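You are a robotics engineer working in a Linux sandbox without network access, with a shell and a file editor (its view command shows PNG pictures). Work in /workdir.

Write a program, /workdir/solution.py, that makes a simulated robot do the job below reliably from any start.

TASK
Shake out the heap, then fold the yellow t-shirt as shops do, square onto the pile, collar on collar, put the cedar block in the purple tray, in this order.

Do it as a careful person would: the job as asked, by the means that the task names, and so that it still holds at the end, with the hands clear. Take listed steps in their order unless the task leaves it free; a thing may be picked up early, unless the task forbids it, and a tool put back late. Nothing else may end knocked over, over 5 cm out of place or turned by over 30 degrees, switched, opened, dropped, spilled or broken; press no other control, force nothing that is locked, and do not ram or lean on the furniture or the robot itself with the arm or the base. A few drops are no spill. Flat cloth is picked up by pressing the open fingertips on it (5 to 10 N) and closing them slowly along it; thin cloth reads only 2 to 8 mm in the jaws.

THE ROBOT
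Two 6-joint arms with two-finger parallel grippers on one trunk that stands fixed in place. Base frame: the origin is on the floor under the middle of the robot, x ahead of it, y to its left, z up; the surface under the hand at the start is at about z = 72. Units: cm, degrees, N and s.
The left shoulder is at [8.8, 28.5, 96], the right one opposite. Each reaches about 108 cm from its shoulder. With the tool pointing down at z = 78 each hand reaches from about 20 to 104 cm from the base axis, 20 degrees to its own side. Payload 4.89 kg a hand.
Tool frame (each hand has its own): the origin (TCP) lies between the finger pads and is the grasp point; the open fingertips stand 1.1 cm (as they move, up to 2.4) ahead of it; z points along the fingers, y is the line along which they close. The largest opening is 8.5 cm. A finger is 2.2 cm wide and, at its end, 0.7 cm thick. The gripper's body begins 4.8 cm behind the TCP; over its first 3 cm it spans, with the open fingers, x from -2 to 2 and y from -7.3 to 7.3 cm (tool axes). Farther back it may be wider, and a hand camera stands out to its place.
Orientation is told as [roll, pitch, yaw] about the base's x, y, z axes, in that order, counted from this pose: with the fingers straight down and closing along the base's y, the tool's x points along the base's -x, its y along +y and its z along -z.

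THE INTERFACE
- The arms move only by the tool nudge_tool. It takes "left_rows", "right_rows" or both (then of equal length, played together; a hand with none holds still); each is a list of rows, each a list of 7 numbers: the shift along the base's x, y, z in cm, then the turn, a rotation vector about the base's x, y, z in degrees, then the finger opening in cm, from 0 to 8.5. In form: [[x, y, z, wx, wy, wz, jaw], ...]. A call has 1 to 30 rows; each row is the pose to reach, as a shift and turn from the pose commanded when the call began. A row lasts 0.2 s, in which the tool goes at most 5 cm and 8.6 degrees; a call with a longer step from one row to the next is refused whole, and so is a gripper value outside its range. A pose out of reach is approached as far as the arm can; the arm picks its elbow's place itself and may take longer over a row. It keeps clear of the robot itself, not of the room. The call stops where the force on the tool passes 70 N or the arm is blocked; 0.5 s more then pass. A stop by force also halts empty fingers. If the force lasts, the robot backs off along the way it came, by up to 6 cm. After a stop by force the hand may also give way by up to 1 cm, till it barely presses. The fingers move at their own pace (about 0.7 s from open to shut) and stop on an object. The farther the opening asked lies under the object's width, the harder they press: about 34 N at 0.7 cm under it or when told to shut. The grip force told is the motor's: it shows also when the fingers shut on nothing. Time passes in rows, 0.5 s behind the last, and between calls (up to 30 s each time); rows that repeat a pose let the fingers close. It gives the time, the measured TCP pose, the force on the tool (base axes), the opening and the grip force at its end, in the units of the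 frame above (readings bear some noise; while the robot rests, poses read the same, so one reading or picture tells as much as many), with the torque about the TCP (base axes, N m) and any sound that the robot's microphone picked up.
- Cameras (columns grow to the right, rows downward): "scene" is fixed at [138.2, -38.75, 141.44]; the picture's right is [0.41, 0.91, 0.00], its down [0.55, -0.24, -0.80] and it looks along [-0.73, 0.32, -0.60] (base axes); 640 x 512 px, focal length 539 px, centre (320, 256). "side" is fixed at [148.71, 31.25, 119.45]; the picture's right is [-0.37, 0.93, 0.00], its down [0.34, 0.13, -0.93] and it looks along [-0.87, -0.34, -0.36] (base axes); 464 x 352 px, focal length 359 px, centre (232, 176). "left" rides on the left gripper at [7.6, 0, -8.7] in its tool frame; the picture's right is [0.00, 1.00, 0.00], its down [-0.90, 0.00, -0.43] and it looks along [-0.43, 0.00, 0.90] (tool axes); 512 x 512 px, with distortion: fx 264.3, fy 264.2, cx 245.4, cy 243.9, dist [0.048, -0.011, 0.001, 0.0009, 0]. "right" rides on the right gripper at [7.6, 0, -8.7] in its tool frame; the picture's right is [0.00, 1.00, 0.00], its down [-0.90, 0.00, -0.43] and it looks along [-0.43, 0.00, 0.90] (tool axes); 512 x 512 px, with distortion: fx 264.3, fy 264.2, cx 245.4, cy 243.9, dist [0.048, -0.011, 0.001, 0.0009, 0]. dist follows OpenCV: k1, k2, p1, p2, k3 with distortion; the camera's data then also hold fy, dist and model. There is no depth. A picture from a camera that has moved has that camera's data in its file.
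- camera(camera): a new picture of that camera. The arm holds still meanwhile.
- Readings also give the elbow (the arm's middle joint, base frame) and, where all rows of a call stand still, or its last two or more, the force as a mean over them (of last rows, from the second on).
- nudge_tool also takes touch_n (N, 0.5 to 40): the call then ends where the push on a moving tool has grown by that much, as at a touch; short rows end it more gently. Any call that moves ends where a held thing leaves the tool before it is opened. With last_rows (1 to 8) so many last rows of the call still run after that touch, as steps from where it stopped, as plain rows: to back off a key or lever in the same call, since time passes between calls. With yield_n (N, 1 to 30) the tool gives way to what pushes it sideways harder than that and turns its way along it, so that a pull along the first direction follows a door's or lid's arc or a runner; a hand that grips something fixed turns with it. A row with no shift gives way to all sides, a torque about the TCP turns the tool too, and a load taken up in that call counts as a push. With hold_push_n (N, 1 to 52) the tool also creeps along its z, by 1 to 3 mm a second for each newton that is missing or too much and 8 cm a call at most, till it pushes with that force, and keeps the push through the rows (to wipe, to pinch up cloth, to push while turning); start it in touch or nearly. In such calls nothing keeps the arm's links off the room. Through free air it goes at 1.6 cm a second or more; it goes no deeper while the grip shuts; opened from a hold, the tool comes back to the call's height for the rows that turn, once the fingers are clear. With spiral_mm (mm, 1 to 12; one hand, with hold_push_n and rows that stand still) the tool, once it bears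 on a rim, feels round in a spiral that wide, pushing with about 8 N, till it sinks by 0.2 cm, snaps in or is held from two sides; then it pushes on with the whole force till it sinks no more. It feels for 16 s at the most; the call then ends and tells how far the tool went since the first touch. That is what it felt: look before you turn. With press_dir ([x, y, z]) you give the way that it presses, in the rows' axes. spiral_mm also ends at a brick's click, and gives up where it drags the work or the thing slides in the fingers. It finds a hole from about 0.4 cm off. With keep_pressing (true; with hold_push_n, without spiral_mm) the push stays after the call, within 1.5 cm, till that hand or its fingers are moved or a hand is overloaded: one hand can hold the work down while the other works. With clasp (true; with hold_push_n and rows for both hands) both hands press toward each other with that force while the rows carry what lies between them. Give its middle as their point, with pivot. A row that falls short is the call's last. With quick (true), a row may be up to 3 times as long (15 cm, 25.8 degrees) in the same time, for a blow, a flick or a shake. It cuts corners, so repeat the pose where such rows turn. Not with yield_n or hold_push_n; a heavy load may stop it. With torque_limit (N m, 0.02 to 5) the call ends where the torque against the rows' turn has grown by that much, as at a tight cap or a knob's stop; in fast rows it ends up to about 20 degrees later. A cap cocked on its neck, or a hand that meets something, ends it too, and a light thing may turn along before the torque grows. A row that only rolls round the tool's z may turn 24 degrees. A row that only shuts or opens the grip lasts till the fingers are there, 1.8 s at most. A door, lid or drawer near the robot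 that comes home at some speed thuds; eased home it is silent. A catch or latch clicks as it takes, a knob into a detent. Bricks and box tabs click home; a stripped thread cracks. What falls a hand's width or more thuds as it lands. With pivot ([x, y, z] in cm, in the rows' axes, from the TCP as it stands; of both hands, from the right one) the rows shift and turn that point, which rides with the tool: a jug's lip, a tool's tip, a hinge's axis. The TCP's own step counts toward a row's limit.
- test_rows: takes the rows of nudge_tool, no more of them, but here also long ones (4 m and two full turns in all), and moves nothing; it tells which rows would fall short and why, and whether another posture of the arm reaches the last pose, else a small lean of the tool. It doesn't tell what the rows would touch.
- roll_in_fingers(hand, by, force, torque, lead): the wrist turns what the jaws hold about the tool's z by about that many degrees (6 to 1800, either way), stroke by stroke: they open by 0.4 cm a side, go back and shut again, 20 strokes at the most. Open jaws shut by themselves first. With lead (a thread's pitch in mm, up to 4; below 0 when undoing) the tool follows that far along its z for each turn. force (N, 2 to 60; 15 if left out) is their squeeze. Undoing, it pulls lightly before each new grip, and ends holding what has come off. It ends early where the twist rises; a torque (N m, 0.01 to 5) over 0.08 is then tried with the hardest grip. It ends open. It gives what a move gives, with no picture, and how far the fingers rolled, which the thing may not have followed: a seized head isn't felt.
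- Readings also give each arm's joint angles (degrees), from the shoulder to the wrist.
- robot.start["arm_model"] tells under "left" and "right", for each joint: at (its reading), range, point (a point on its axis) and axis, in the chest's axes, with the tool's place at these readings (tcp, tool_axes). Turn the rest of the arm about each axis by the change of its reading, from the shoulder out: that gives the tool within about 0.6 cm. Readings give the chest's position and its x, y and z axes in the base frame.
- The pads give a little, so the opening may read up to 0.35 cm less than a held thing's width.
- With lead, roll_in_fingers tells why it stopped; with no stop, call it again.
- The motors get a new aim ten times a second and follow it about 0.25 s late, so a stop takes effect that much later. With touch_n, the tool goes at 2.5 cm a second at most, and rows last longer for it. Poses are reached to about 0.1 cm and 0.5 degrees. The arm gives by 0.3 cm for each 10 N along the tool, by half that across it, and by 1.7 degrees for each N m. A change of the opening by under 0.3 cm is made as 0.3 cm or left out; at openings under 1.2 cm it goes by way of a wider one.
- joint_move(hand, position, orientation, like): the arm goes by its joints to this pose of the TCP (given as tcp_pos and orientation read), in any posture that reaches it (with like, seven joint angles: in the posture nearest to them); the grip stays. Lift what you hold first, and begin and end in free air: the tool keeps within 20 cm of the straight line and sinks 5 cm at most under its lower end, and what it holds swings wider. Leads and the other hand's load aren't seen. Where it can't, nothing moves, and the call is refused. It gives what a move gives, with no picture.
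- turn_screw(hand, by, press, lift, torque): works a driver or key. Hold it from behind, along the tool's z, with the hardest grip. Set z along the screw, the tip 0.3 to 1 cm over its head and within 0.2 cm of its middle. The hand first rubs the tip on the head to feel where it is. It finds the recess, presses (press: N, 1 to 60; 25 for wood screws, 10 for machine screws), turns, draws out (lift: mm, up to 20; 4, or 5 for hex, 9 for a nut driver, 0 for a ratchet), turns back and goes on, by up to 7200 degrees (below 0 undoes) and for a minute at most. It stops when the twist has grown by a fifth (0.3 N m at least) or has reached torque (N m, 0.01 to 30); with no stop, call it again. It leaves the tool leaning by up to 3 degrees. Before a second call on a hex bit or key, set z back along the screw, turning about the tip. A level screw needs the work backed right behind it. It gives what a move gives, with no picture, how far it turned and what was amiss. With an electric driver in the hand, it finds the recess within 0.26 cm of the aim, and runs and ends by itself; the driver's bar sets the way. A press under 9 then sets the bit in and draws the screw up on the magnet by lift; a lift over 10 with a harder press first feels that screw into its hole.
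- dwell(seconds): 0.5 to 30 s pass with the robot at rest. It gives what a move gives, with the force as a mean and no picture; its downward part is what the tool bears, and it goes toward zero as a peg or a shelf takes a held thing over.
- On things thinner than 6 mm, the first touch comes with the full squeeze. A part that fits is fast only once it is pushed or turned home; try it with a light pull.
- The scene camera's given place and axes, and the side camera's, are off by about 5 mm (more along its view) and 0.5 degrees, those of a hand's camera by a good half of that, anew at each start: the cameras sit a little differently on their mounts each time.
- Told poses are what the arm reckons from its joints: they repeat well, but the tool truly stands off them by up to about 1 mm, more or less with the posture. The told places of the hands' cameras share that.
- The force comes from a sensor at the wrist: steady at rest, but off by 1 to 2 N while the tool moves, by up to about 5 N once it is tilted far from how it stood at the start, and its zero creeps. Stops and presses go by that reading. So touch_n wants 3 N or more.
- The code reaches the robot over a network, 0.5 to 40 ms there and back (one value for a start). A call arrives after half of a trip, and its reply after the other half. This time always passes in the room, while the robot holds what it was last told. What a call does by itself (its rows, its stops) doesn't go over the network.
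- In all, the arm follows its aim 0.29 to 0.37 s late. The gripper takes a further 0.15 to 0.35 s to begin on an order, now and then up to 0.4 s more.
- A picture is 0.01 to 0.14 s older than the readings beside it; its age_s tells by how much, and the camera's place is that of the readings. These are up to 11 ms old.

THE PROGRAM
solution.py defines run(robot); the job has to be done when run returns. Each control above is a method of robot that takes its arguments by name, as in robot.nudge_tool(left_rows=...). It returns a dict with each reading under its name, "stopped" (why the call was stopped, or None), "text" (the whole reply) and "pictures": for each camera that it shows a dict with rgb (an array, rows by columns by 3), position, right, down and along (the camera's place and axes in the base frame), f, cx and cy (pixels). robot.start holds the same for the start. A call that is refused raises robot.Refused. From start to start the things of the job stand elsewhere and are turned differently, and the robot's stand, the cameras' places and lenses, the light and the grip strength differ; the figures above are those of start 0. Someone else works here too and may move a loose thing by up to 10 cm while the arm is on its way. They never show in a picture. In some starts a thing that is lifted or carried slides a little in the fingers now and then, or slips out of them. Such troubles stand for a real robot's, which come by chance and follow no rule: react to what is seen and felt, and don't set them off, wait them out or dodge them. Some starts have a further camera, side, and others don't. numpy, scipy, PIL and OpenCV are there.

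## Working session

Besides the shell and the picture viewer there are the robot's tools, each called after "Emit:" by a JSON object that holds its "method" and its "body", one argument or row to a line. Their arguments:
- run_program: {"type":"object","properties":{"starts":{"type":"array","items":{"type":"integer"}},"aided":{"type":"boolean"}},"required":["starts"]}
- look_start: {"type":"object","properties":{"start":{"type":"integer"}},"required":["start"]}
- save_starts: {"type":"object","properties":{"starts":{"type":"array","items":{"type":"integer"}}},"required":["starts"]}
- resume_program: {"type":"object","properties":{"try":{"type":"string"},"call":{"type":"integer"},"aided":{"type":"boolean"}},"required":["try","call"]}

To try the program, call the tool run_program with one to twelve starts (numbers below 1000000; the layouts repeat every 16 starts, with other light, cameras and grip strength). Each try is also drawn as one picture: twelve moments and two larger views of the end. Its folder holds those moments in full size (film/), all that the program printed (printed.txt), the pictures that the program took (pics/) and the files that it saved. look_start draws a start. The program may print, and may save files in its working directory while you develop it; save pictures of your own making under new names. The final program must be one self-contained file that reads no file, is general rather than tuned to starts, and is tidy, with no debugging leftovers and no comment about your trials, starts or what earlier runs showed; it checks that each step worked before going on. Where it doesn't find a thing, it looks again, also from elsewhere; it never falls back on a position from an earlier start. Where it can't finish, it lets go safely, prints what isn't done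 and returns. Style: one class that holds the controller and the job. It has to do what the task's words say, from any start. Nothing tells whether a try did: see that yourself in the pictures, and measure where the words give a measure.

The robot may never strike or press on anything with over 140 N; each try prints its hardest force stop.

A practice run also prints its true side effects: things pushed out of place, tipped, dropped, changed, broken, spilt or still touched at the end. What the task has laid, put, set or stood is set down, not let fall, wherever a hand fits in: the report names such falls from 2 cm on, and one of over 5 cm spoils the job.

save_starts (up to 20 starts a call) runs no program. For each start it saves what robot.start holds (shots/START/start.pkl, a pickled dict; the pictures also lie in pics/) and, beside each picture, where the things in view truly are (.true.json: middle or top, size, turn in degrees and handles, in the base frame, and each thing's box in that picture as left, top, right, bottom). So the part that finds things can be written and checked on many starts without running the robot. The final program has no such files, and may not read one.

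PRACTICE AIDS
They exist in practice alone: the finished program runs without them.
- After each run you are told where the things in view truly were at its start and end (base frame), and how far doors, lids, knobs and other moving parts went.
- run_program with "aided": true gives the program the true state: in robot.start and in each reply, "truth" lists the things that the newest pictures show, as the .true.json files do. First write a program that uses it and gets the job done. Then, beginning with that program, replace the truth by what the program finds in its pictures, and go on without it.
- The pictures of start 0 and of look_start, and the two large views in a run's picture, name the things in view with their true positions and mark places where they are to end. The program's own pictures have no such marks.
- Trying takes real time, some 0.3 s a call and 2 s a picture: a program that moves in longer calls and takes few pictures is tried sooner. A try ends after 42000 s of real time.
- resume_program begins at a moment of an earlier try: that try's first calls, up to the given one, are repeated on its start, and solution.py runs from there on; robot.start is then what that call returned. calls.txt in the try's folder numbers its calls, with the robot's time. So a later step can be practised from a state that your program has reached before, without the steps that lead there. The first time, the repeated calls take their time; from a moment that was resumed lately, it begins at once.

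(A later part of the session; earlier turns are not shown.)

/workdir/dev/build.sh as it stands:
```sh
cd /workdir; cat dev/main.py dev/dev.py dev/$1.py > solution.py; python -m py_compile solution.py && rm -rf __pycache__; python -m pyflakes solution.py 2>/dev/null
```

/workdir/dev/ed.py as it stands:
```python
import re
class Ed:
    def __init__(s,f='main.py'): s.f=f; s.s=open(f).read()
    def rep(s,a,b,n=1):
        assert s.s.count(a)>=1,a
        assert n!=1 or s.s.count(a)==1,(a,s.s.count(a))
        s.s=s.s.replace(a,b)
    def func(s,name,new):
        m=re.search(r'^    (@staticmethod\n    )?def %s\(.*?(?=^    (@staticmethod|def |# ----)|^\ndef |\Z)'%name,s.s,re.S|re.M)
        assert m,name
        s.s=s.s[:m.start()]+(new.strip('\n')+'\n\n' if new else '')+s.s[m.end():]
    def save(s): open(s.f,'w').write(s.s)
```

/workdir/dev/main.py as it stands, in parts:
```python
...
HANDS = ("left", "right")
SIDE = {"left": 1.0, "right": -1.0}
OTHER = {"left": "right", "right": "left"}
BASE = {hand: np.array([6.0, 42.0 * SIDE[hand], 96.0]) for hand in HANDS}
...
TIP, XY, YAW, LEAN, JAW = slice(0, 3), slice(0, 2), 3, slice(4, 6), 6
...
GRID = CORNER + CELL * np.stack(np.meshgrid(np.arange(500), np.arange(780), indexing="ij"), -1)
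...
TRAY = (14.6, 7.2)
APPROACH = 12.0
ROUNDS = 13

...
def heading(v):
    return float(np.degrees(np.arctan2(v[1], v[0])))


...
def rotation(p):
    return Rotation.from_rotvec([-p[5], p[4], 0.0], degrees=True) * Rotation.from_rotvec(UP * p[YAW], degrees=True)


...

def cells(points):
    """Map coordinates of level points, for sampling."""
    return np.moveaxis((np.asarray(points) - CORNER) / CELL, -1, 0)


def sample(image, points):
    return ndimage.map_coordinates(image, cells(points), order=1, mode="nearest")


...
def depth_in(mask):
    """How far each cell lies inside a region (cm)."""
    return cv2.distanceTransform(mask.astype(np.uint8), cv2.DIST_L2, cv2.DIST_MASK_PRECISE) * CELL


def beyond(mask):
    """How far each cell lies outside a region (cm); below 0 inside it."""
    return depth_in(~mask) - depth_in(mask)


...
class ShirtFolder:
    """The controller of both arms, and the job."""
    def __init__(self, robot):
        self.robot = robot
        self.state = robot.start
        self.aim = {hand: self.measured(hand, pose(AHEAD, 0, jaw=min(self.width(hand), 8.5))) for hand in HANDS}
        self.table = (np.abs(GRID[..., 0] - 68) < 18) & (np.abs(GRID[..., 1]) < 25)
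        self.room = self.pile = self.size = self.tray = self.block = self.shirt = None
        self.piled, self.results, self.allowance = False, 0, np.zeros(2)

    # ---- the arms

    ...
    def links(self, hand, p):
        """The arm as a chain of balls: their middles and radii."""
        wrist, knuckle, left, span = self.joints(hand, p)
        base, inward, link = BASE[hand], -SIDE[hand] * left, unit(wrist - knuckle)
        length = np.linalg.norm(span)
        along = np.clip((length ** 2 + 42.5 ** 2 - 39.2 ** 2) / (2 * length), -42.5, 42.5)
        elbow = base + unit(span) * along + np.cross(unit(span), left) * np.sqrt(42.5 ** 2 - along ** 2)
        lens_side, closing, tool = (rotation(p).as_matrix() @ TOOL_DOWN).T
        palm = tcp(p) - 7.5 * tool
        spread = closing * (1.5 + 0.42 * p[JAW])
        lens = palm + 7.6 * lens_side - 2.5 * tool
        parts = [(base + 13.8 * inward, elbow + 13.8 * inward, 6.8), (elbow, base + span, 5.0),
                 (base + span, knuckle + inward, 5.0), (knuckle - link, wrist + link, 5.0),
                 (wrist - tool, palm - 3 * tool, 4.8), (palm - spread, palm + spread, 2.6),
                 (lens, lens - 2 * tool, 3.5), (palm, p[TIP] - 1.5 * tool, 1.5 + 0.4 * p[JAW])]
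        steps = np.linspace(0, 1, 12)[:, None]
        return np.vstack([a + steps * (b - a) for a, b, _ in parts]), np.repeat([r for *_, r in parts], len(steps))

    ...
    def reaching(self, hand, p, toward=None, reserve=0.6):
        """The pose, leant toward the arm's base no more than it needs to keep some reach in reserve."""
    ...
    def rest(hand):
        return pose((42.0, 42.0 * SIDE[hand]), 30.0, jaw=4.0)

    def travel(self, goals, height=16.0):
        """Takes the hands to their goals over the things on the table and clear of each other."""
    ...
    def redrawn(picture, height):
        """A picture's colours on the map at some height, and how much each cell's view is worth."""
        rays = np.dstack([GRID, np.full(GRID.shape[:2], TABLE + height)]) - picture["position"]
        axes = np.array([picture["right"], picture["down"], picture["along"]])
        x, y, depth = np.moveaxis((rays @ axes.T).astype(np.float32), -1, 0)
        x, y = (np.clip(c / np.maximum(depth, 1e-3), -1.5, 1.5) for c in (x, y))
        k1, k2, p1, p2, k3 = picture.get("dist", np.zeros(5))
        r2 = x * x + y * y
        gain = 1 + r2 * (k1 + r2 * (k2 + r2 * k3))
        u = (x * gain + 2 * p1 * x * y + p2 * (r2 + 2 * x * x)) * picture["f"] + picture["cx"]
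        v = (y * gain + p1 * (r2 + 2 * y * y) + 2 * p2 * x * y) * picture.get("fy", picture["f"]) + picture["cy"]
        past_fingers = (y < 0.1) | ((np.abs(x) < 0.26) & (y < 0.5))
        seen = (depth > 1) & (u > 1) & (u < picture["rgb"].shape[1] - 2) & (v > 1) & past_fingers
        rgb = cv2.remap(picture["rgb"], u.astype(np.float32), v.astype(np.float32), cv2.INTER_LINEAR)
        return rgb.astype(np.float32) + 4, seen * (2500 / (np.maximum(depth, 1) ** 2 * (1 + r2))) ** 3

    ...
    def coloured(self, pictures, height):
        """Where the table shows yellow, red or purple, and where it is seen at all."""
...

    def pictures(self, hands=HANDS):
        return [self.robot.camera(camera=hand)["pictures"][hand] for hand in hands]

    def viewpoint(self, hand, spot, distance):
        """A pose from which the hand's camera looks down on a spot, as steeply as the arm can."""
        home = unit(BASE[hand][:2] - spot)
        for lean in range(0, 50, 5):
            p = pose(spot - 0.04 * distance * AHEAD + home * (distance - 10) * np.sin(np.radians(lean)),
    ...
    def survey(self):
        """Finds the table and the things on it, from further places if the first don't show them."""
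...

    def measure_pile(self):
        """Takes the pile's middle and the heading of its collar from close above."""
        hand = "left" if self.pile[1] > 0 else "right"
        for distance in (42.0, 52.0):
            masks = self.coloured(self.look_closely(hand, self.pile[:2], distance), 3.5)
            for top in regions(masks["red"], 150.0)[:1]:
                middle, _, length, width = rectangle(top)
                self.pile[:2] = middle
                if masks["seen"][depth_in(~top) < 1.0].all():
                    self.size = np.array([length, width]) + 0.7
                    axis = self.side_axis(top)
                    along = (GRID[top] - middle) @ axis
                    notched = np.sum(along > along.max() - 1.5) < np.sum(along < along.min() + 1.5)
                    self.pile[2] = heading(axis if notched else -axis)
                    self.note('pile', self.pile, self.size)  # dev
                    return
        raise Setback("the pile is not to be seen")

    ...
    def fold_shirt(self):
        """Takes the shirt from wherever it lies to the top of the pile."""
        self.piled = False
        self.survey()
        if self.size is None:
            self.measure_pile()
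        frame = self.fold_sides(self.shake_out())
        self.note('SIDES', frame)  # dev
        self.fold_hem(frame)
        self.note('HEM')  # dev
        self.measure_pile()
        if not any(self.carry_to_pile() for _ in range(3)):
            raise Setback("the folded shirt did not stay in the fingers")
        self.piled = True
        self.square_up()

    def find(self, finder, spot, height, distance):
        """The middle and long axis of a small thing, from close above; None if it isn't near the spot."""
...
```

Emit:
{"method": "run_program", "body": {
  "starts": [640,641,642,643,645,646,647,648,649,650,652,661]
}}

```text
start 640: the program ran to its end; ended at 256 s after 118 calls; force stops 0; side effects: none; picture: runs/032_start640/film.png
truly, at the start (base frame, cm): yellow t-shirt middle [60.6, 37.8, 75.2], its own corners (two of the hem, then the upper outer ends) [[57.6, 45.2, 72.1], [60.7, 38.6, 72.1], [52.8, 30.0, 72.1], [66.1, 45.5, 72.1]], the middle of its top edge [61.1, 29.1, 72.5], 20% lying open; cedar block middle [82.2, 29.1, 73.1], turned 70.0 degrees; purple tray top [84.3, -40.0, 72.6], turned 90.0 degrees; folded red t-shirt middle [67.2, -40.5, 75.7], turned 91.0 degrees; folded blue t-shirt middle [67.7, -39.9, 73.6], turned 89.0 degrees; order board middle [71.5, -40.0, 73.5], turned 90.0 degrees; yellow cleaning cloth middle [17.7, 67.7, 88.1], its own corners [[28.1, 75.7, 88.2], [8.4, 76.3, 88.1], [7.7, 60.4, 88.1], [27.3, 59.8, 88.1]], 100% lying open
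truly, at the end (base frame, cm): yellow t-shirt middle [68.0, -40.6, 78.2], its own corners (two of the hem, then the upper outer ends) [[60.8, -45.8, 77.3], [60.7, -36.1, 77.8], [64.5, -37.4, 78.7], [63.0, -43.0, 78.0]], the middle of its top edge [56.1, -40.7, 76.8], 27% lying open; cedar block middle [84.5, -40.3, 73.7], turned 90.0 degrees; purple tray top [84.3, -40.0, 72.6], turned 90.0 degrees; folded red t-shirt middle [67.2, -40.5, 75.7], turned 91.0 degrees; yellow cleaning cloth middle [17.7, 67.7, 88.1], its own corners [[28.1, 75.7, 88.2], [8.4, 76.3, 88.1], [7.7, 60.4, 88.1], [27.3, 59.8, 88.1]], 100% lying open; folded blue t-shirt middle [67.7, -39.9, 73.6], turned 89.0 degrees; order board middle [71.5, -40.0, 73.5], turned 90.0 degrees

start 641: the program ran to its end; ended at 246 s after 116 calls; force stops 0; side effects: none; picture: runs/032_start641/film.png
truly, at the start (base frame, cm): yellow t-shirt middle [75.8, -32.1, 75.2], its own corners (two of the hem, then the upper outer ends) [[75.9, -40.0, 72.1], [75.4, -32.7, 72.1], [85.8, -27.5, 72.1], [67.9, -37.3, 72.1]], the middle of its top edge [78.4, -23.8, 72.5], 21% lying open; cedar block middle [48.8, -17.4, 73.1], turned -55.0 degrees; purple tray top [46.0, 50.2, 72.6], turned -89.0 degrees
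truly, at the end (base frame, cm): yellow t-shirt middle [61.9, 50.9, 78.2], its own corners (two of the hem, then the upper outer ends) [[70.6, 55.4, 77.8], [67.7, 47.6, 78.5], [65.6, 46.3, 77.9], [66.4, 53.9, 77.7]], the middle of its top edge [72.7, 51.6, 77.4], 27% lying open; cedar block middle [46.1, 50.1, 73.7], turned -90.0 degrees; purple tray top [46.0, 50.2, 72.6], turned -89.0 degrees; order board middle [58.8, 50.4, 73.5], turned -89.0 degrees; folded red t-shirt middle [63.1, 50.9, 75.7], turned -88.0 degrees; folded blue t-shirt middle [62.6, 50.3, 73.6], turned -91.0 degrees

start 642: the program ran to its end; ended at 257 s after 118 calls; force stops 0; side effects: none; picture: runs/032_start642/film.png
truly, at the start (base frame, cm): yellow t-shirt middle [68.1, 33.0, 75.2], its own corners (two of the hem, then the upper outer ends) [[68.7, 40.9, 72.1], [68.5, 33.6, 72.1], [57.6, 29.5, 72.1], [76.5, 37.3, 72.1]], the middle of its top edge [64.6, 25.0, 72.5], 21% lying open; cedar block middle [92.2, 31.0, 73.1], turned 110.0 degrees; purple tray top [94.3, -40.0, 72.6], turned 90.0 degrees; folded red t-shirt middle [77.2, -40.5, 75.7], turned 91.0 degrees; folded blue t-shirt middle [77.7, -39.9, 73.6], turned 89.0 degrees; order board middle [81.5, -40.0, 73.5], turned 90.0 degrees; yellow cleaning cloth middle [27.7, 67.7, 88.1], its own corners [[38.1, 75.7, 88.2], [18.4, 76.3, 88.1], [17.7, 60.4, 88.1], [37.3, 59.8, 88.1]], 100% lying open
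truly, at the end (base frame, cm): yellow t-shirt middle [78.2, -40.6, 78.1], its own corners (two of the hem, then the upper outer ends) [[70.8, -45.9, 77.4], [71.1, -35.1, 77.7], [72.8, -34.8, 78.8], [72.7, -45.4, 77.7]], the middle of its top edge [66.4, -40.7, 77.0], 29% lying open; cedar block middle [94.4, -40.0, 73.7], turned 90.0 degrees; purple tray top [94.3, -40.0, 72.6], turned 90.0 degrees; yellow cleaning cloth middle [27.7, 67.7, 88.1], its own corners [[38.1, 75.7, 88.2], [18.4, 76.3, 88.1], [17.7, 60.4, 88.1], [37.3, 59.8, 88.1]], 100% lying open

start 643: the program ran to its end; ended at 219 s after 97 calls; force stops 0; side effects: none; picture: runs/032_start643/film.png
truly, at the start (base frame, cm): yellow t-shirt middle [64.2, -18.2, 75.2], its own corners (two of the hem, then the upper outer ends) [[62.5, -25.9, 72.1], [63.7, -18.7, 72.1], [75.0, -16.1, 72.1], [55.3, -21.4, 72.1]], the middle of its top edge [68.7, -10.7, 72.5], 21% lying open; cedar block middle [37.6, -9.8, 73.1], turned -61.0 degrees; folded red t-shirt middle [54.7, 60.6, 75.7], turned -88.0 degrees; folded blue t-shirt middle [54.1, 60.0, 73.6], turned -91.0 degrees; order board middle [50.3, 60.1, 73.5], turned -90.0 degrees
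truly, at the end (base frame, cm): yellow t-shirt middle [52.8, 59.5, 78.2], its own corners (two of the hem, then the upper outer ends) [[61.5, 62.0, 77.6], [60.3, 55.1, 78.0], [57.2, 55.0, 78.3], [54.0, 63.4, 78.0]], the middle of its top edge [64.2, 60.6, 77.0], 26% lying open; cedar block middle [37.1, 59.9, 73.7], turned -90.0 degrees; purple tray top [37.5, 60.1, 72.6], turned -90.0 degrees; folded red t-shirt middle [54.6, 60.6, 75.7], turned -89.0 degrees; order board middle [50.3, 60.1, 73.5], turned -90.0 degrees; folded blue t-shirt middle [54.1, 60.0, 73.6], turned -91.0 degrees

start 645: the program ran to its end; ended at 252 s after 118 calls; force stops 0; side effects: none; picture: runs/032_start645/film.png
truly, at the start (base frame, cm): yellow t-shirt middle [68.9, 38.9, 75.2], its own corners (two of the hem, then the upper outer ends) [[67.5, 46.7, 72.1], [69.1, 39.6, 72.1], [59.6, 32.9, 72.1], [75.9, 45.2, 72.1]], the middle of its top edge [67.5, 30.3, 72.5], 21% lying open; cedar block middle [88.9, 32.3, 73.1], turned 97.0 degrees; purple tray top [94.3, -35.0, 72.6], turned 90.0 degrees; yellow cleaning cloth middle [27.7, 72.7, 88.1], its own corners [[38.1, 80.7, 88.2], [18.4, 81.3, 88.1], [17.7, 65.4, 88.1], [37.3, 64.8, 88.1]], 100% lying open; folded red t-shirt middle [77.2, -35.5, 75.7], turned 91.0 degrees
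truly, at the end (base frame, cm): yellow t-shirt middle [78.1, -35.5, 78.2], its own corners (two of the hem, then the upper outer ends) [[69.4, -42.9, 77.6], [71.8, -31.4, 77.7], [76.8, -32.2, 78.8], [71.6, -38.8, 77.8]], the middle of its top edge [66.1, -34.8, 76.8], 28% lying open; cedar block middle [94.3, -35.2, 73.7], turned 90.0 degrees; purple tray top [94.3, -35.0, 72.6], turned 90.0 degrees; yellow cleaning cloth middle [27.7, 72.7, 88.1], its own corners [[38.1, 80.7, 88.2], [18.4, 81.3, 88.1], [17.7, 65.4, 88.1], [37.3, 64.8, 88.1]], 100% lying open

start 646: the program ran to its end; ended at 603 s after 261 calls; force stops 0; side effects: none; picture: runs/032_start646/film.png
truly, at the start (base frame, cm): yellow t-shirt middle [71.9, 33.7, 75.2], its own corners (two of the hem, then the upper outer ends) [[71.4, 41.6, 72.1], [72.3, 34.4, 72.1], [62.1, 28.7, 72.1], [79.6, 39.3, 72.1]], the middle of its top edge [69.7, 25.3, 72.5], 20% lying open; cedar block middle [92.7, 31.5, 73.1], turned 62.0 degrees; purple tray top [94.3, -40.0, 72.6], turned 90.0 degrees; yellow cleaning cloth middle [27.7, 67.7, 88.1], its own corners [[38.1, 75.7, 88.2], [18.4, 76.3, 88.1], [17.7, 60.4, 88.1], [37.3, 59.8, 88.1]], 100% lying open
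truly, at the end (base frame, cm): yellow t-shirt middle [79.0, -40.6, 78.3], its own corners (two of the hem, then the upper outer ends) [[70.2, -47.6, 77.2], [73.1, -35.6, 77.7], [72.4, -37.9, 79.2], [77.0, -46.3, 79.1]], the middle of its top edge [68.8, -40.6, 77.1], 26% lying open; cedar block middle [94.7, -40.4, 73.7], turned 90.0 degrees; purple tray top [94.3, -40.0, 72.6], turned 90.0 degrees; yellow cleaning cloth middle [27.7, 67.7, 88.1], its own corners [[38.1, 75.7, 88.2], [18.4, 76.3, 88.1], [17.7, 60.4, 88.1], [37.3, 59.8, 88.1]], 100% lying open
Setback: the shirt on the pile is not neat

start 647: the program ran to its end; ended at 252 s after 116 calls; force stops 0; side effects: none; picture: runs/032_start647/film.png
truly, at the start (base frame, cm): yellow t-shirt middle [71.0, 32.5, 75.2], its own corners (two of the hem, then the upper outer ends) [[69.5, 40.3, 72.1], [71.2, 33.2, 72.1], [61.8, 26.3, 72.1], [77.9, 39.0, 72.1]], the middle of its top edge [69.8, 23.9, 72.5], 21% lying open; cedar block middle [93.7, 29.6, 73.1], turned 106.0 degrees; purple tray top [94.3, -40.0, 72.6], turned 90.0 degrees; yellow cleaning cloth middle [27.7, 67.7, 88.1], its own corners [[38.1, 75.7, 88.2], [18.4, 76.3, 88.1], [17.7, 60.4, 88.1], [37.3, 59.8, 88.1]], 100% lying open
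truly, at the end (base frame, cm): yellow t-shirt middle [77.9, -40.1, 78.3], its own corners (two of the hem, then the upper outer ends) [[69.2, -46.4, 77.4], [71.9, -35.2, 77.9], [74.4, -35.9, 78.3], [73.5, -41.9, 77.3]], the middle of its top edge [66.1, -39.4, 76.9], 28% lying open; cedar block middle [94.4, -39.7, 73.7], turned 90.0 degrees; purple tray top [94.3, -40.0, 72.6], turned 90.0 degrees; yellow cleaning cloth middle [27.7, 67.7, 88.1], its own corners [[38.1, 75.7, 88.2], [18.4, 76.3, 88.1], [17.7, 60.4, 88.1], [37.3, 59.8, 88.1]], 100% lying open

start 648: the program ran to its end; ended at 255 s after 118 calls; force stops 0; side effects: none; picture: runs/032_start648/film.png
truly, at the start (base frame, cm): yellow t-shirt middle [72.2, 37.8, 75.2], its own corners (two of the hem, then the upper outer ends) [[72.1, 45.7, 72.1], [72.6, 38.4, 72.1], [62.1, 33.3, 72.1], [80.2, 42.9, 72.1]], the middle of its top edge [69.5, 29.5, 72.5], 21% lying open; cedar block middle [91.9, 36.6, 73.1], turned 90.0 degrees; purple tray top [94.3, -35.0, 72.6], turned 90.0 degrees; yellow cleaning cloth middle [27.7, 72.7, 88.1], its own corners [[38.1, 80.7, 88.2], [18.4, 81.3, 88.1], [17.7, 65.4, 88.1], [37.3, 64.8, 88.1]], 100% lying open
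truly, at the end (base frame, cm): yellow t-shirt middle [78.3, -35.1, 78.1], its own corners (two of the hem, then the upper outer ends) [[69.7, -40.0, 77.4], [70.7, -31.0, 78.1], [76.3, -32.1, 78.3], [74.9, -37.0, 78.3]], the middle of its top edge [66.6, -35.2, 77.0], 27% lying open; cedar block middle [94.0, -35.0, 73.7], turned 90.0 degrees; purple tray top [94.3, -35.0, 72.6], turned 90.0 degrees; yellow cleaning cloth middle [27.7, 72.7, 88.1], its own corners [[38.1, 80.7, 88.2], [18.4, 81.3, 88.1], [17.7, 65.4, 88.1], [37.3, 64.8, 88.1]], 100% lying open

start 649: the program ran to its end; ended at 251 s after 120 calls; force stops 0; side effects: none; picture: runs/032_start649/film.png
truly, at the start (base frame, cm): yellow t-shirt middle [71.4, 32.4, 75.2], its own corners (two of the hem, then the upper outer ends) [[72.7, 40.3, 72.1], [71.9, 33.0, 72.1], [60.8, 29.7, 72.1], [80.1, 36.2, 72.1]], the middle of its top edge [67.4, 24.7, 72.5], 21% lying open; cedar block middle [95.6, 30.4, 73.1], turned 71.0 degrees; purple tray top [98.0, -40.4, 72.6], turned 89.0 degrees; folded red t-shirt middle [80.9, -40.5, 75.7], turned 90.0 degrees; folded blue t-shirt middle [81.4, -39.9, 73.6], turned 87.0 degrees; yellow cleaning cloth middle [32.7, 67.8, 88.1], its own corners [[43.1, 75.7, 88.2], [23.4, 76.3, 88.1], [22.6, 60.5, 88.1], [42.3, 59.8, 88.1]], 100% lying open
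truly, at the end (base frame, cm): yellow t-shirt middle [81.4, -41.1, 78.5], its own corners (two of the hem, then the upper outer ends) [[74.7, -46.2, 77.7], [74.4, -38.6, 77.6], [78.1, -36.9, 78.8], [77.9, -46.0, 77.6]], the middle of its top edge [71.3, -41.0, 76.9], 26% lying open; cedar block middle [98.0, -40.7, 73.7], turned 90.0 degrees; purple tray top [98.0, -40.4, 72.6], turned 89.0 degrees; yellow cleaning cloth middle [32.7, 67.8, 88.1], its own corners [[43.1, 75.7, 88.2], [23.4, 76.3, 88.1], [22.6, 60.5, 88.1], [42.3, 59.8, 88.1]], 100% lying open

start 650: the program ran to its end; ended at 694 s after 301 calls; force stops 0; side effects: none; picture: runs/032_start650/film.png
truly, at the start (base frame, cm): yellow t-shirt middle [88.7, -39.6, 75.2], its own corners (two of the hem, then the upper outer ends) [[88.7, -47.5, 72.1], [88.3, -40.2, 72.1], [98.8, -35.1, 72.1], [80.7, -44.7, 72.1]], the middle of its top edge [91.4, -31.3, 72.5], 20% lying open; cedar block middle [66.0, -33.0, 73.1], turned -115.0 degrees; purple tray top [60.7, 35.0, 72.6], turned -90.0 degrees; order board middle [73.5, 35.0, 73.5], turned -90.0 degrees; folded red t-shirt middle [77.8, 35.5, 75.7], turned -89.0 degrees; folded blue t-shirt middle [77.3, 34.9, 73.6], turned -91.0 degrees
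truly, at the end (base frame, cm): yellow t-shirt middle [76.8, 34.7, 78.3], its own corners (two of the hem, then the upper outer ends) [[84.8, 38.3, 76.9], [81.2, 29.2, 78.1], [79.3, 29.0, 78.7], [81.2, 38.7, 78.3]], the middle of its top edge [89.5, 35.0, 76.9], 30% lying open; cedar block middle [60.8, 34.6, 73.7], turned -90.0 degrees; purple tray top [60.7, 35.0, 72.6], turned -90.0 degrees; order board middle [73.5, 35.0, 73.5], turned -90.0 degrees
Setback: the shirt on the pile is not neat

start 652: the program ran to its end; ended at 248 s after 118 calls; force stops 0; side effects: none; picture: runs/032_start652/film.png
truly, at the start (base frame, cm): yellow t-shirt middle [69.9, 32.2, 75.2], its own corners (two of the hem, then the upper outer ends) [[70.5, 40.1, 72.1], [70.3, 32.8, 72.1], [59.4, 28.7, 72.1], [78.3, 36.5, 72.1]], the middle of its top edge [66.4, 24.2, 72.5], 21% lying open; cedar block middle [89.8, 30.6, 73.1], turned 111.0 degrees; purple tray top [94.3, -40.0, 72.6], turned 90.0 degrees; yellow cleaning cloth middle [27.7, 67.7, 88.1], its own corners [[38.1, 75.7, 88.2], [18.4, 76.3, 88.1], [17.7, 60.4, 88.1], [37.3, 59.8, 88.1]], 100% lying open
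truly, at the end (base frame, cm): yellow t-shirt middle [78.1, -39.9, 78.2], its own corners (two of the hem, then the upper outer ends) [[69.2, -45.0, 77.2], [71.4, -36.1, 78.3], [75.8, -36.4, 77.9], [75.4, -42.0, 77.3]], the middle of its top edge [66.2, -39.5, 76.9], 28% lying open; cedar block middle [94.1, -40.1, 73.7], turned 90.0 degrees; purple tray top [94.3, -40.0, 72.6], turned 90.0 degrees; yellow cleaning cloth middle [27.7, 67.7, 88.1], its own corners [[38.1, 75.7, 88.2], [18.4, 76.3, 88.1], [17.7, 60.4, 88.1], [37.3, 59.8, 88.1]], 100% lying open

start 661: the program ran to its end; ended at 289 s after 142 calls; force stops 0; side effects: none; picture: runs/032_start661/film.png
truly, at the start (base frame, cm): yellow t-shirt middle [68.9, 38.9, 75.2], its own corners (two of the hem, then the upper outer ends) [[67.5, 46.7, 72.1], [69.1, 39.6, 72.1], [59.6, 32.9, 72.1], [75.9, 45.2, 72.1]], the middle of its top edge [67.5, 30.3, 72.5], 21% lying open; cedar block middle [88.9, 32.3, 73.1], turned 97.0 degrees; purple tray top [94.3, -35.0, 72.6], turned 90.0 degrees; yellow cleaning cloth middle [27.7, 72.7, 88.1], its own corners [[38.1, 80.7, 88.2], [18.4, 81.3, 88.1], [17.7, 65.4, 88.1], [37.3, 64.8, 88.1]], 100% lying open; folded red t-shirt middle [77.2, -35.5, 75.7], turned 91.0 degrees
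truly, at the end (base frame, cm): yellow t-shirt middle [78.7, -36.0, 78.3], its own corners (two of the hem, then the upper outer ends) [[70.5, -41.8, 77.8], [70.9, -32.6, 77.8], [76.9, -31.3, 79.3], [73.4, -41.3, 78.4]], the middle of its top edge [68.8, -35.6, 77.1], 26% lying open; cedar block middle [94.8, -35.3, 73.7], turned 90.0 degrees; purple tray top [94.3, -35.0, 72.6], turned 90.0 degrees; yellow cleaning cloth middle [27.7, 72.7, 88.1], its own corners [[38.1, 80.7, 88.2], [18.4, 81.3, 88.1], [17.7, 65.4, 88.1], [37.3, 64.8, 88.1]], 100% lying open
Setback: an arm was held up: stopped in row 5 (left hand): the held thing left the tool; the commanded pose is now the measured one
```

```bash
cd /workdir; python dev/judge.py 032
```

```text
  640 ( 0) looks 1 off [0.4 0.5] yaw   2.8 size [ 1.1 -0.2] hollow 0.13 worst edge 1.1 sticks out 1.1
  641 ( 1) looks 1 off [-0.5  0. ] yaw   1.5 size [-0.3 -0.8] hollow 0.09 worst edge 0.6 sticks out 0.5
  642 ( 2) looks 1 off [0.5 0.5] yaw  -0.9 size [1.1 1.1] hollow 0.12 worst edge 1.0 sticks out 1.4
  643 ( 3) looks 1 off [-1.1 -1.3] yaw  -1.8 size [-0.1 -0.9] hollow 0.11 worst edge 1.7 sticks out 0.7
  645 ( 5) looks 1 off [0.3 0.4] yaw   1.6 size [0.8 0.3] hollow 0.11 worst edge 0.8 sticks out 1.1
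  646 ( 6) looks 2 off [-1.8  0.2] yaw  -0.0 size [-1.2  1.1] hollow 0.07 worst edge 2.4 sticks out 1.2
  647 ( 7) looks 1 off [ 0.4 -0.4] yaw  -2.3 size [1.4 1.2] hollow 0.15 worst edge 1.1 sticks out 1.4
  648 ( 8) looks 1 off [ 0.3 -0.1] yaw   1.8 size [-0.1 -0.1] hollow 0.13 worst edge 0.5 sticks out 1.2
  649 ( 9) looks 1 off [0.2 1. ] yaw   4.0 size [ 0.  -0.6] hollow 0.08 worst edge 0.8 sticks out 0.7
  650 (10) looks 2 off [ 0.6 -1.1] yaw   0.4 size [ 0.6 -0.2] hollow 0.06 worst edge 1.3 sticks out 0.5
  652 (12) looks 1 off [ 0.4 -0.6] yaw  -1.8 size [ 0.9 -0.1] hollow 0.10 worst edge 0.8 sticks out 0.9
  661 ( 5) looks 1 off [-1.4  0.8] yaw   3.6 size [-0.4 -1. ] hollow 0.10 worst edge 1.9 sticks out 1.4
```

View /workdir/dev/o.png

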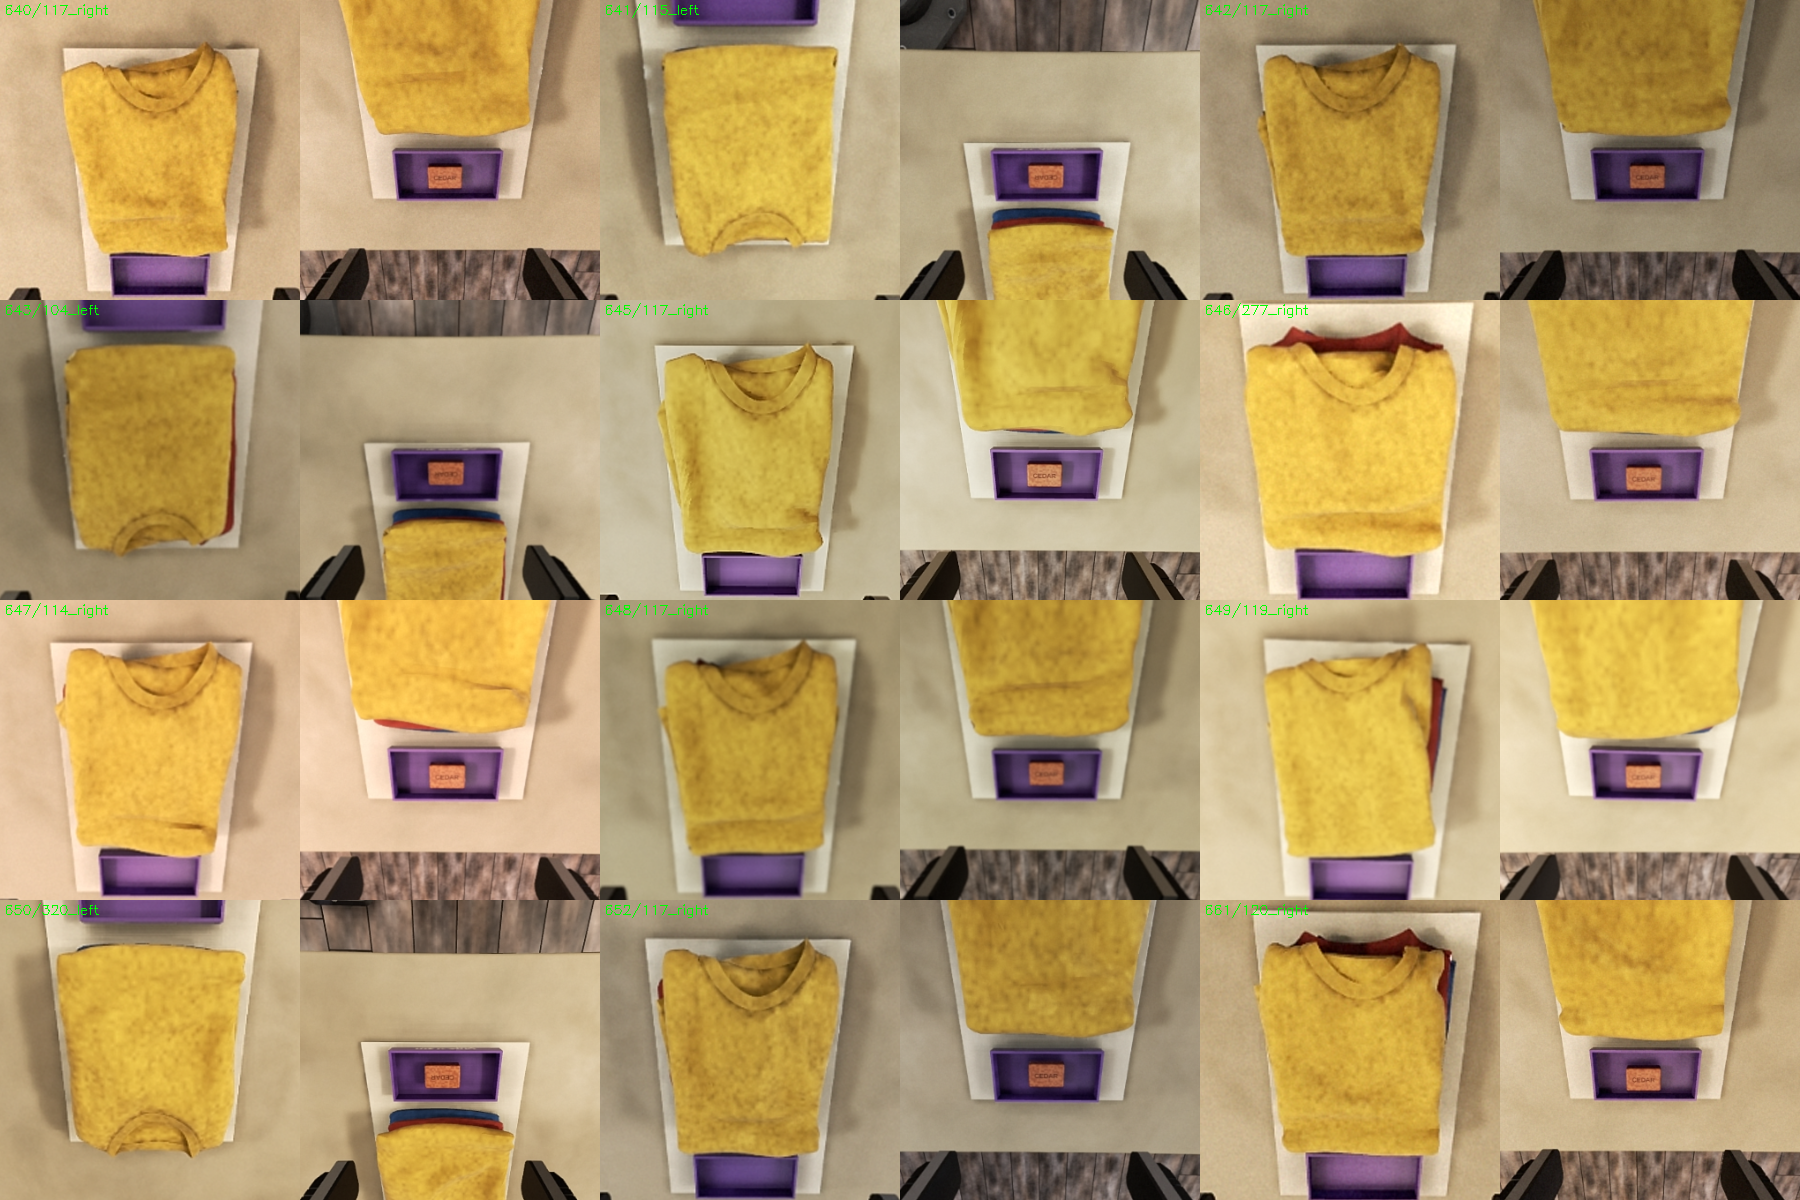

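```bash
cd /workdir; timeout 560 python dev/t44.py 032 2>&1 | sort -k1,1 -s | cut -c1-200; cat runs/032_start661/calls.txt | sed -n 70,112p | cut -c1-220
```

```text
A 032   640 ( 0) pile err [-0.   0.2]  1.0 [22.4 18.7] off [0.4 0.3] yaw   1.8 size [24.  18.7] collar,fold [1.2 0.2]
A 032   642 ( 2) pile err [-0.1  0.1]  1.4 [23.1 19.2] off [0.6 0.4] yaw  -2.2 size [24. 20.] collar,fold [ 0.7 -0.1]
A 032   645 ( 5) pile err [0.  0.2]  0.8 [22.8 19. ] off [0.3 0.1] yaw   0.8 size [23.7 19.2] collar,fold [0.7 0.1]
A 032   646 ( 6) pile err [-0.3  0.5]  1.1 [23.2 19.2] off [1.2 0.1] yaw  -5.5 size [23.8 20.4] collar,fold [ 1.2 -0.7]
A 032   646 ( 6) pile err [-0.5  0.3]  1.2 [23.3 19.2] off [-1.3 -0.1] yaw  -1.2 size [21.7 20. ] collar,fold [-2.1  0.5]
A 032   647 ( 7) pile err [-0.2 -0.2]  0.8 [23.2 19.4] off [ 0.6 -0.2] yaw  -3.2 size [24.3 20.1] collar,fold [0.6 0.2]
A 032   648 ( 8) pile err [0.1 0.2]  0.9 [22.4 18.7] off [ 0.2 -0.4] yaw   0.9 size [22.8 18.8] collar,fold [ 0.4 -0.1]
A 032   649 ( 9) pile err [-0.1  0.4]  0.3 [23.2 18.9] off [0.3 0.6] yaw   3.7 size [22.9 18.3] collar,fold [ 0.6 -0.6]
A 032   652 (12) pile err [-0.1 -0.1]  1.2 [23.2 19.2] off [ 0.4 -0.5] yaw  -3.1 size [23.8 18.8] collar,fold [0.3 0.1]
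A 032   661 ( 5) pile err [-0.5  0.3]  1.2 [22.9 18.9] off [-0.9  0.5] yaw   2.4 size [22.5 17.9] collar,fold [-1.3  0.4]
B 032   641 ( 1) pile err [-0.3 -0.2]  0.6 [22.7 19. ] off [-0.2  0.2] yaw   0.9 size [22.6 18.1] collar,fold [-0.3  0.1]
B 032   643 ( 3) pile err [-0.6 -0.1]  1.7 [22.4 18.7] off [-0.6 -1.2] yaw  -3.5 size [22.8 18. ] collar,fold [-0.7  0.6]
B 032   650 (10) pile err [ 0.2 -0.7]  1.2 [22.9 19.2] off [ 0.1 -0.4] yaw  -3.1 size [23.2 20.3] collar,fold [0.6 0.2]
B 032   650 (10) pile err [ 0.1 -0.8]  0.7 [22.9 19.1] off [ 0.4 -0.3] yaw  -0.3 size [23.5 18.7] collar,fold [ 0.7 -0.1]
70 146.9 s nudge_tool
71 149.7 s nudge_tool
72 149.7 s camera
73 149.7 s camera
74 153.7 s nudge_tool
75 154.9 s nudge_tool
76 155.9 s nudge_tool
77 158.3 s nudge_tool
78 162.9 s nudge_tool
79 165.1 s nudge_tool
80 168.5 s nudge_tool
81 168.5 s camera
82 168.5 s camera
83 171.1 s nudge_tool
84 171.1 s camera
85 174.9 s nudge_tool
86 176.1 s nudge_tool
87 177.1 s nudge_tool
88 179.7 s nudge_tool
89 182.5 s nudge_tool
90 186.0 s nudge_tool
91 191.2 s nudge_tool
92 193.6 s nudge_tool
93 198.9 s nudge_tool
94 198.9 s camera
95 200.5 s nudge_tool
96 200.5 s camera
97 204.3 s nudge_tool
98 204.3 s camera
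99 206.8 s nudge_tool
100 209.6 s nudge_tool
101 212.0 s nudge_tool
102 213.5 s nudge_tool
103 216.8 s nudge_tool
104 220.5 s nudge_tool
105 220.5 s camera
106 224.3 s nudge_tool
107 224.3 s camera
108 228.0 s nudge_tool
109 228.0 s camera
110 231.9 s nudge_tool
111 231.9 s camera
112 231.9 s camera
```

```bash
cd /workdir; for f in r6 r7 r9; do echo "--- $f"; cat dev/$f.py; done; cat dev/mock.py; cat dev/fin.py
```

```text
--- r6
def run(robot):
    import traceback, os
    b = ShirtFolder(robot)
    try:
        b.survey(); b.measure_pile(); b.see_shirt(GRID[b.shirt].mean(0), 1.5)
        b.__dict__.update(PAR); b.note('PAR', PAR); b.carry_to_pile(); b.square_up()
    except Exception: b.note(traceback.format_exc())
    b.note('END')
--- r7
def carry1(self):
    frame, size, hollow = self.package(direction(self.pile[2]))
    self.note('package', frame, size, hollow)
    hand = "left" if self.pile[1] > 0 else "right"
    normal = direction(frame[2])
    spot = np.array([self.end_at(frame, 0.0, 1) - self.IN, 0.0])
    grip = self.pinching(hand, placed(frame, spot), normal, 0.7, 5.0)
    length = size[0]
    hang, turn = length / 2 + spot[0], nearest(self.pile[2] - frame[2], 0.0)
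    first, last = placed(self.pile, [(length / 2 + self.BEGIN, 0), (-spot[0] + self.END, 0)])
    stops = [(placed(frame, spot - (back, 0.0)), height, 0.0, over)
             for back, height, over in ((2.5, 7.0, 0.2), (10.0, 18.0, 0.4), (13.0, PILE + hang + 3.0, 0.5))]
    stops += [((stops[-1][0] + first) / 2, PILE + hang + 3.0, turn / 2, 0.5), (first, PILE + hang + 2.0, turn, 0.5)]
    stops += [(first + f * (last - first), PILE + 1.6 + (1 - f) * (hang - 3.0), turn, 0.5 + f / 2) for f in np.linspace(0.0, 1.0, 11)]
    way = [self.turned(hand, grip, normal, *stop, self.LEAN) for stop in stops]
    tw = np.array([self.twist(hand, p) for p in [grip[0]] + way])
    d = min((0, 180, -180), key=lambda t: np.abs(tw + t).max()) * np.eye(7)[YAW]
    grip, way = (grip[0] + d, grip[1]), [p + d for p in way]
    self.travel({OTHER[hand]: self.rest(OTHER[hand])})
    if self.pinch({hand: grip}, 9.0):
        self.move({hand: way[:3]}, step=3.0); self.show('hung'); self.peek()
        self.move({hand: way[3:5]}, step=3.0); self.show('over'); self.peek()
        self.move({hand: way[5:]}, step=2.2); self.show('laid'); self.peek()
    self.release([hand], jaw=2.5)
    return True
def run(robot):
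    import traceback, os
    b = ShirtFolder(robot)
    try:
        b.survey(); b.measure_pile(); b.see_shirt(GRID[b.shirt].mean(0), 1.5)
        b.__dict__.update(dict(IN=2.9, BEGIN=-1.0, END=-1.0, LEAN=35), **PAR); b.note('PAR', PAR); carry1(b); b.check_pile()
    except Exception: b.note(traceback.format_exc())
    b.note('END')
--- r9
def run(robot):
    b = ShirtFolder(robot)
    print(robot.start['text'])
    for c in robot.start['pictures'] or ('left', 'scene'): robot.camera(camera=c)
    robot.camera(camera='left'); robot.camera(camera='scene')
import sys,time,pickle; sys.path.insert(0,'/workdir/dev')
from main import *
import main
np.set_printoptions(precision=1,suppress=True,linewidth=200)
class Mock:
    class Refused(Exception): pass
    def __init__(s,k):
        s.start=pickle.load(open(f'/workdir/shots/{k}/start.pkl','rb')); s.st=dict(s.start); s.st['stopped']=None; s.st['text']=''
        s.P={h:np.array(s.st[h+'_tcp_pos'],float) for h in HANDS}; s.R={h:Rotation.from_euler('xyz',s.st[h+'_orientation'],degrees=True) for h in HANDS}
        s.J={h:8.5 for h in HANDS}; s.worst=[99,99,0]; s.floor=72.2; s.check=True
    def nudge_tool(s,quick=False,touch_n=None,**k):
        n=len(next(iter(k.values()))); assert n<=30
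        if touch_n: n=min(n,2)
        P0=dict(s.P); R0=dict(s.R)
        for i in range(n):
            for h in HANDS:
                if h+'_rows' in k:
                    r=np.array(k[h+'_rows'][i]); p=P0[h]+r[:3]; R=Rotation.from_rotvec(r[3:6],degrees=True)*R0[h]; f=3 if quick else 1
                    assert np.linalg.norm(p-s.P[h])<=5*f and np.degrees((R*s.R[h].inv()).magnitude())<=8.6*f,('step',h,i,p-s.P[h])
                    s.P[h],s.R[h],s.J[h]=p,R,r[6]
                s.st[h+'_tcp_pos']=s.P[h].tolist(); s.st[h+'_orientation']=s.R[h].as_euler('xyz',degrees=True).tolist()
            s.b.state=s.st
            s.q={h:s.b.measured(h,shifted(getattr(s,'q',s.b.aim)[h],jaw=s.J[h])) for h in HANDS}
            if s.check:
                s.worst=[min(s.worst[0],s.b.gap(s.q)),min(s.worst[1],*[s.b.spare(h,s.q[h]) for h in HANDS]),max(s.worst[2],*[abs(s.b.twist(h,s.q[h])) for h in HANDS])]
        for h in HANDS:
            s.st[h+'_contact_force']=[0,0,max(0,33*(s.floor-s.q[h][2]))]; s.st[h+'_grip_width']=max(s.J[h],.4)
        s.st['clock']+=n*.2+.5; s.st['stopped']='touch' if touch_n else None
        return dict(s.st)
    def report(s,tag):
        print(f'   {tag:12s} t{s.st["clock"]:5.1f} gap {s.worst[0]:5.1f} spare {s.worst[1]:5.1f} twist {s.worst[2]:4.0f}', '  <<<<' if s.worst[0]<0 or s.worst[1]<0 or s.worst[2]>173 else ''); s.worst=[99,99,0]
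def poly(frame,pts):
    m=np.zeros(GRID.shape[:2],np.uint8); cv2.fillPoly(m,[np.round(cells(placed(np.array(frame,float),pts)).T[:,::-1]).astype(np.int32)],1); return m>0

for n in ("note","show","odd","snap","peek"): setattr(ShirtFolder,n,lambda s,*a:None)
def truth(k):
    import glob,json
    T={}
    for d in glob.glob('/workdir/shots/*'):
        if int(d.split('/')[-1])%16==k%16:
            for f in glob.glob(d+'/pics/*.true.json'):
                for t in json.load(open(f))['things']: T[t['name']]=t
    return T
def make(k):
    r=Mock(k); b=ShirtFolder(r); r.b=b; T=truth(k)
    A=k%16 in (0,2,5,6,7,8,9,12)
    c=T['folded red t-shirt']['centre'][:2] if 'folded red t-shirt' in T else (77.2,-40.5)
    b.pile=np.array([*c,-178 if A else 2.]); b.size=np.array([22.9,19.])
    box=lambda a,b_,c,d:poly(b.pile,[(a,c),(b_,c),(b_,d),(a,d)])
    b.table=poly((*c,180 if A else 0),[(-30.3,-92),(48,-92),(48,31.5),(-30.3,31.5)])
    b.room=b.table&(depth_in(~hull(box(-12,12,-10,10)|box(-21,-13,-7.5,7.5)))>4.5)
    b.tray=placed(b.pile,(-17.1,0)); b.block=np.array(T['cedar block']['centre'][:2])
    b.shirt=poly((0,0,0),np.array(T['yellow t-shirt']['corners'])[:,:2]); b.shirt=depth_in(~b.shirt)<2
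    b.pictures=lambda hands=HANDS:None; b.see_heap=lambda h,z:b.look_closely(h,GRID[b.shirt].mean(0),44.)
    b.travel({h:b.rest(h) for h in HANDS}); r.report('start')
    return r,b
import sys,re; sys.path.insert(0,'/workdir/dev')
from util import *
# fin.py run tag [starts]: the pictures taken at log lines (by clock) -> rows
def pics_at(d,t,w=.45):
    calls=[l.split() for l in open(d+'/calls.txt')]; cams=[c for c in calls if c[3]=='camera']
    fs=[f for f in sorted(glob.glob(d+'/pics/*.png')) if '/000_' not in f]
    return [f for c,f in zip(cams[len(cams)-len(fs):],fs) if abs(float(c[1])-t)<=w]
def times(d,tag): return [float(re.match(r'\[ *\d+ +([\d.]+)\]',l).group(1)) for l in open(d+'/log.txt') if re.match(r'\[ *\d+ +[\d.]+\] +'+tag,l)]
def crop(f,size):
    p=loadpic(f); im=p['rgb']; c=im.astype(float)+4
    m=((c[...,2]/c[...,1]<.5)&(c[...,1]/c[...,0]>.62)&(c[...,0]>80)).astype(np.uint8); m=cv2.morphologyEx(m,cv2.MORPH_OPEN,np.ones((5,5)))
    n,l,st,ce=cv2.connectedComponentsWithStats(m)
    if n<2: u,h=np.array(im.shape[1::-1])/2,200
    else: k=1+np.argmax(st[1:,4]); u=st[k,:2]+st[k,2:4]/2; h=max(max(st[k,2:4])*.72,40)
    s=size/2/h; M=np.array([[s,0,size/2-s*u[0]],[0,s,size/2-s*u[1]]]); o=cv2.warpAffine(im,M,(size,size),flags=cv2.INTER_CUBIC)
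    cv2.putText(o,f.split('start')[-1].replace('/pics','').replace('.png',''),(4,14),0,.45,(0,255,0),1); return o
if __name__=='__main__':
    run,size,cols=sys.argv[1],int(sys.argv[2]),int(sys.argv[3]); tags=sys.argv[4].split(','); ims=[]
    for d in ([f'runs/{run}_start{s}' for s in sys.argv[5:]] or sorted(glob.glob(f'runs/{run}_start*'),key=lambda d:int(d.split('start')[1]))):
        for tag in tags:
            name,i,j=(tag.split(':')+['-1','0'])[:3] if tag.count(':')==0 else tag.split(':')
            try: ims.append(crop(pics_at(d,times(d,name)[int(i)])[int(j)],size))
            except Exception as e: ims.append(np.zeros((size,size,3),np.uint8))
    save('dev/o.png',montage(ims,cols))
```

```bash
cd /workdir/dev; cat > e55.py <<'EOF'
from ed import Ed
e=Ed()
e.rep('''def cells(points):''','''def camera_axes(picture):
    return np.array([picture["right"], picture["down"], picture["along"]])


def cells(points):''')
e.rep('''        axes = np.array([picture["right"], picture["down"], picture["along"]])
        x, y, depth = np.moveaxis((rays @ axes.T).astype(np.float32), -1, 0)
''','''        x, y, depth = np.moveaxis((rays @ camera_axes(picture).T).astype(np.float32), -1, 0)
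''')
e.rep("        self.piled, self.results, self.allowance = False, 0, np.zeros(2)\n",
      "        self.piled, self.results, self.allowance = False, 0, np.zeros(2)\n        self.mounts = {hand: np.zeros(3) for hand in HANDS}\n")
e.func('pictures','''
    def pictures(self, hands=HANDS):
        """New pictures, with the cameras' places corrected for how they sit on their mounts."""
        taken = {hand: self.robot.camera(camera=hand)["pictures"][hand] for hand in hands}
        return [{**picture, "position": picture["position"] + self.mounts[hand] @ camera_axes(picture)}
                for hand, picture in taken.items()]
''')
e.rep('''    def measure_pile(self):''','''    def calibrate(self, hand):
        """Finds how a camera sits on its mount, by how far things seem to shift when it turns round in its place."""
        spot = min(self.pile[:2], GRID[self.shirt].mean(0), key=lambda spot: np.linalg.norm(spot - BASE[hand][:2]))
        views, seen = [], np.linalg.norm(GRID - spot, axis=2) < 22.0
        for turn in (90.0, -90.0):
            p = self.viewpoint(hand, spot, 46.0)
            p[YAW] = heading(spot - BASE[hand][:2]) + turn * SIDE[hand]
            p[TIP] += rotation(p).apply([LENS, 0.0, 0.0])
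            self.travel({hand: self.reaching(hand, p), OTHER[hand]: self.rest(OTHER[hand])})
            pictures = self.pictures([hand])
            masks = self.coloured(pictures, 2.0)
            views.append(beyond(ndimage.binary_fill_holes(masks["yellow"] | masks["red"])))
            seen &= masks["seen"]
        rim = GRID[(np.abs(views[0]) < 0.3) & (depth_in(seen) > 2.5)]
        if len(rim) > 100:
            fit = optimize.least_squares(lambda shift: sample(views[1], rim + shift), (0.1, 0.1), loss="soft_l1",
                                         f_scale=0.3)
            self.note('calibrate', hand, len(rim), fit.x * 5, np.median(np.abs(fit.fun)), p)  # dev
            if np.linalg.norm(fit.x) < 3.0 and np.median(np.abs(fit.fun)) < 0.4:
                self.mounts[hand] -= camera_axes(pictures[0]) @ np.append(fit.x / 2, 0.0)

    def measure_pile(self):''')
e.rep("APPROACH = 12.0\n","LENS = 7.6\nAPPROACH = 12.0\n")
e.rep("palm + 7.6 * lens_side","palm + LENS * lens_side")
e.rep('''        if self.size is None:
            self.measure_pile()
''','''        if self.size is None:
            for hand in HANDS:
                self.calibrate(hand)
            self.measure_pile()
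''')
e.save()
EOF
python e55.py; awk 'length>120 && !/# dev/' main.py
cat > r10.py <<'EOF'
def run(robot):
    import traceback, os
    b = ShirtFolder(robot)
    try:
        b.survey()
        for hand in HANDS: b.calibrate(hand)
        M = b.mounts; b.note('mounts', M['left'] * 10, M['right'] * 10)
        for m in ({h: np.zeros(3) for h in HANDS}, M):
            b.mounts = m
            b.measure_pile(); print('pile', b.pile.round(2).tolist(), b.size.round(2).tolist())
        for m in ({h: np.zeros(3) for h in HANDS}, M):
            b.mounts = m
            print('block', b.find(b.blocks, b.block, 1.1, 44.0)[0].round(2).tolist())
    except Exception: print(traceback.format_exc())
    print(open('log.txt').read() if 0 else ''.join(l for l in open('log.txt') if 'calib' in l or '!' in l))
EOF
cd ..; sh dev/build.sh r10
```

```text
(no output)
```

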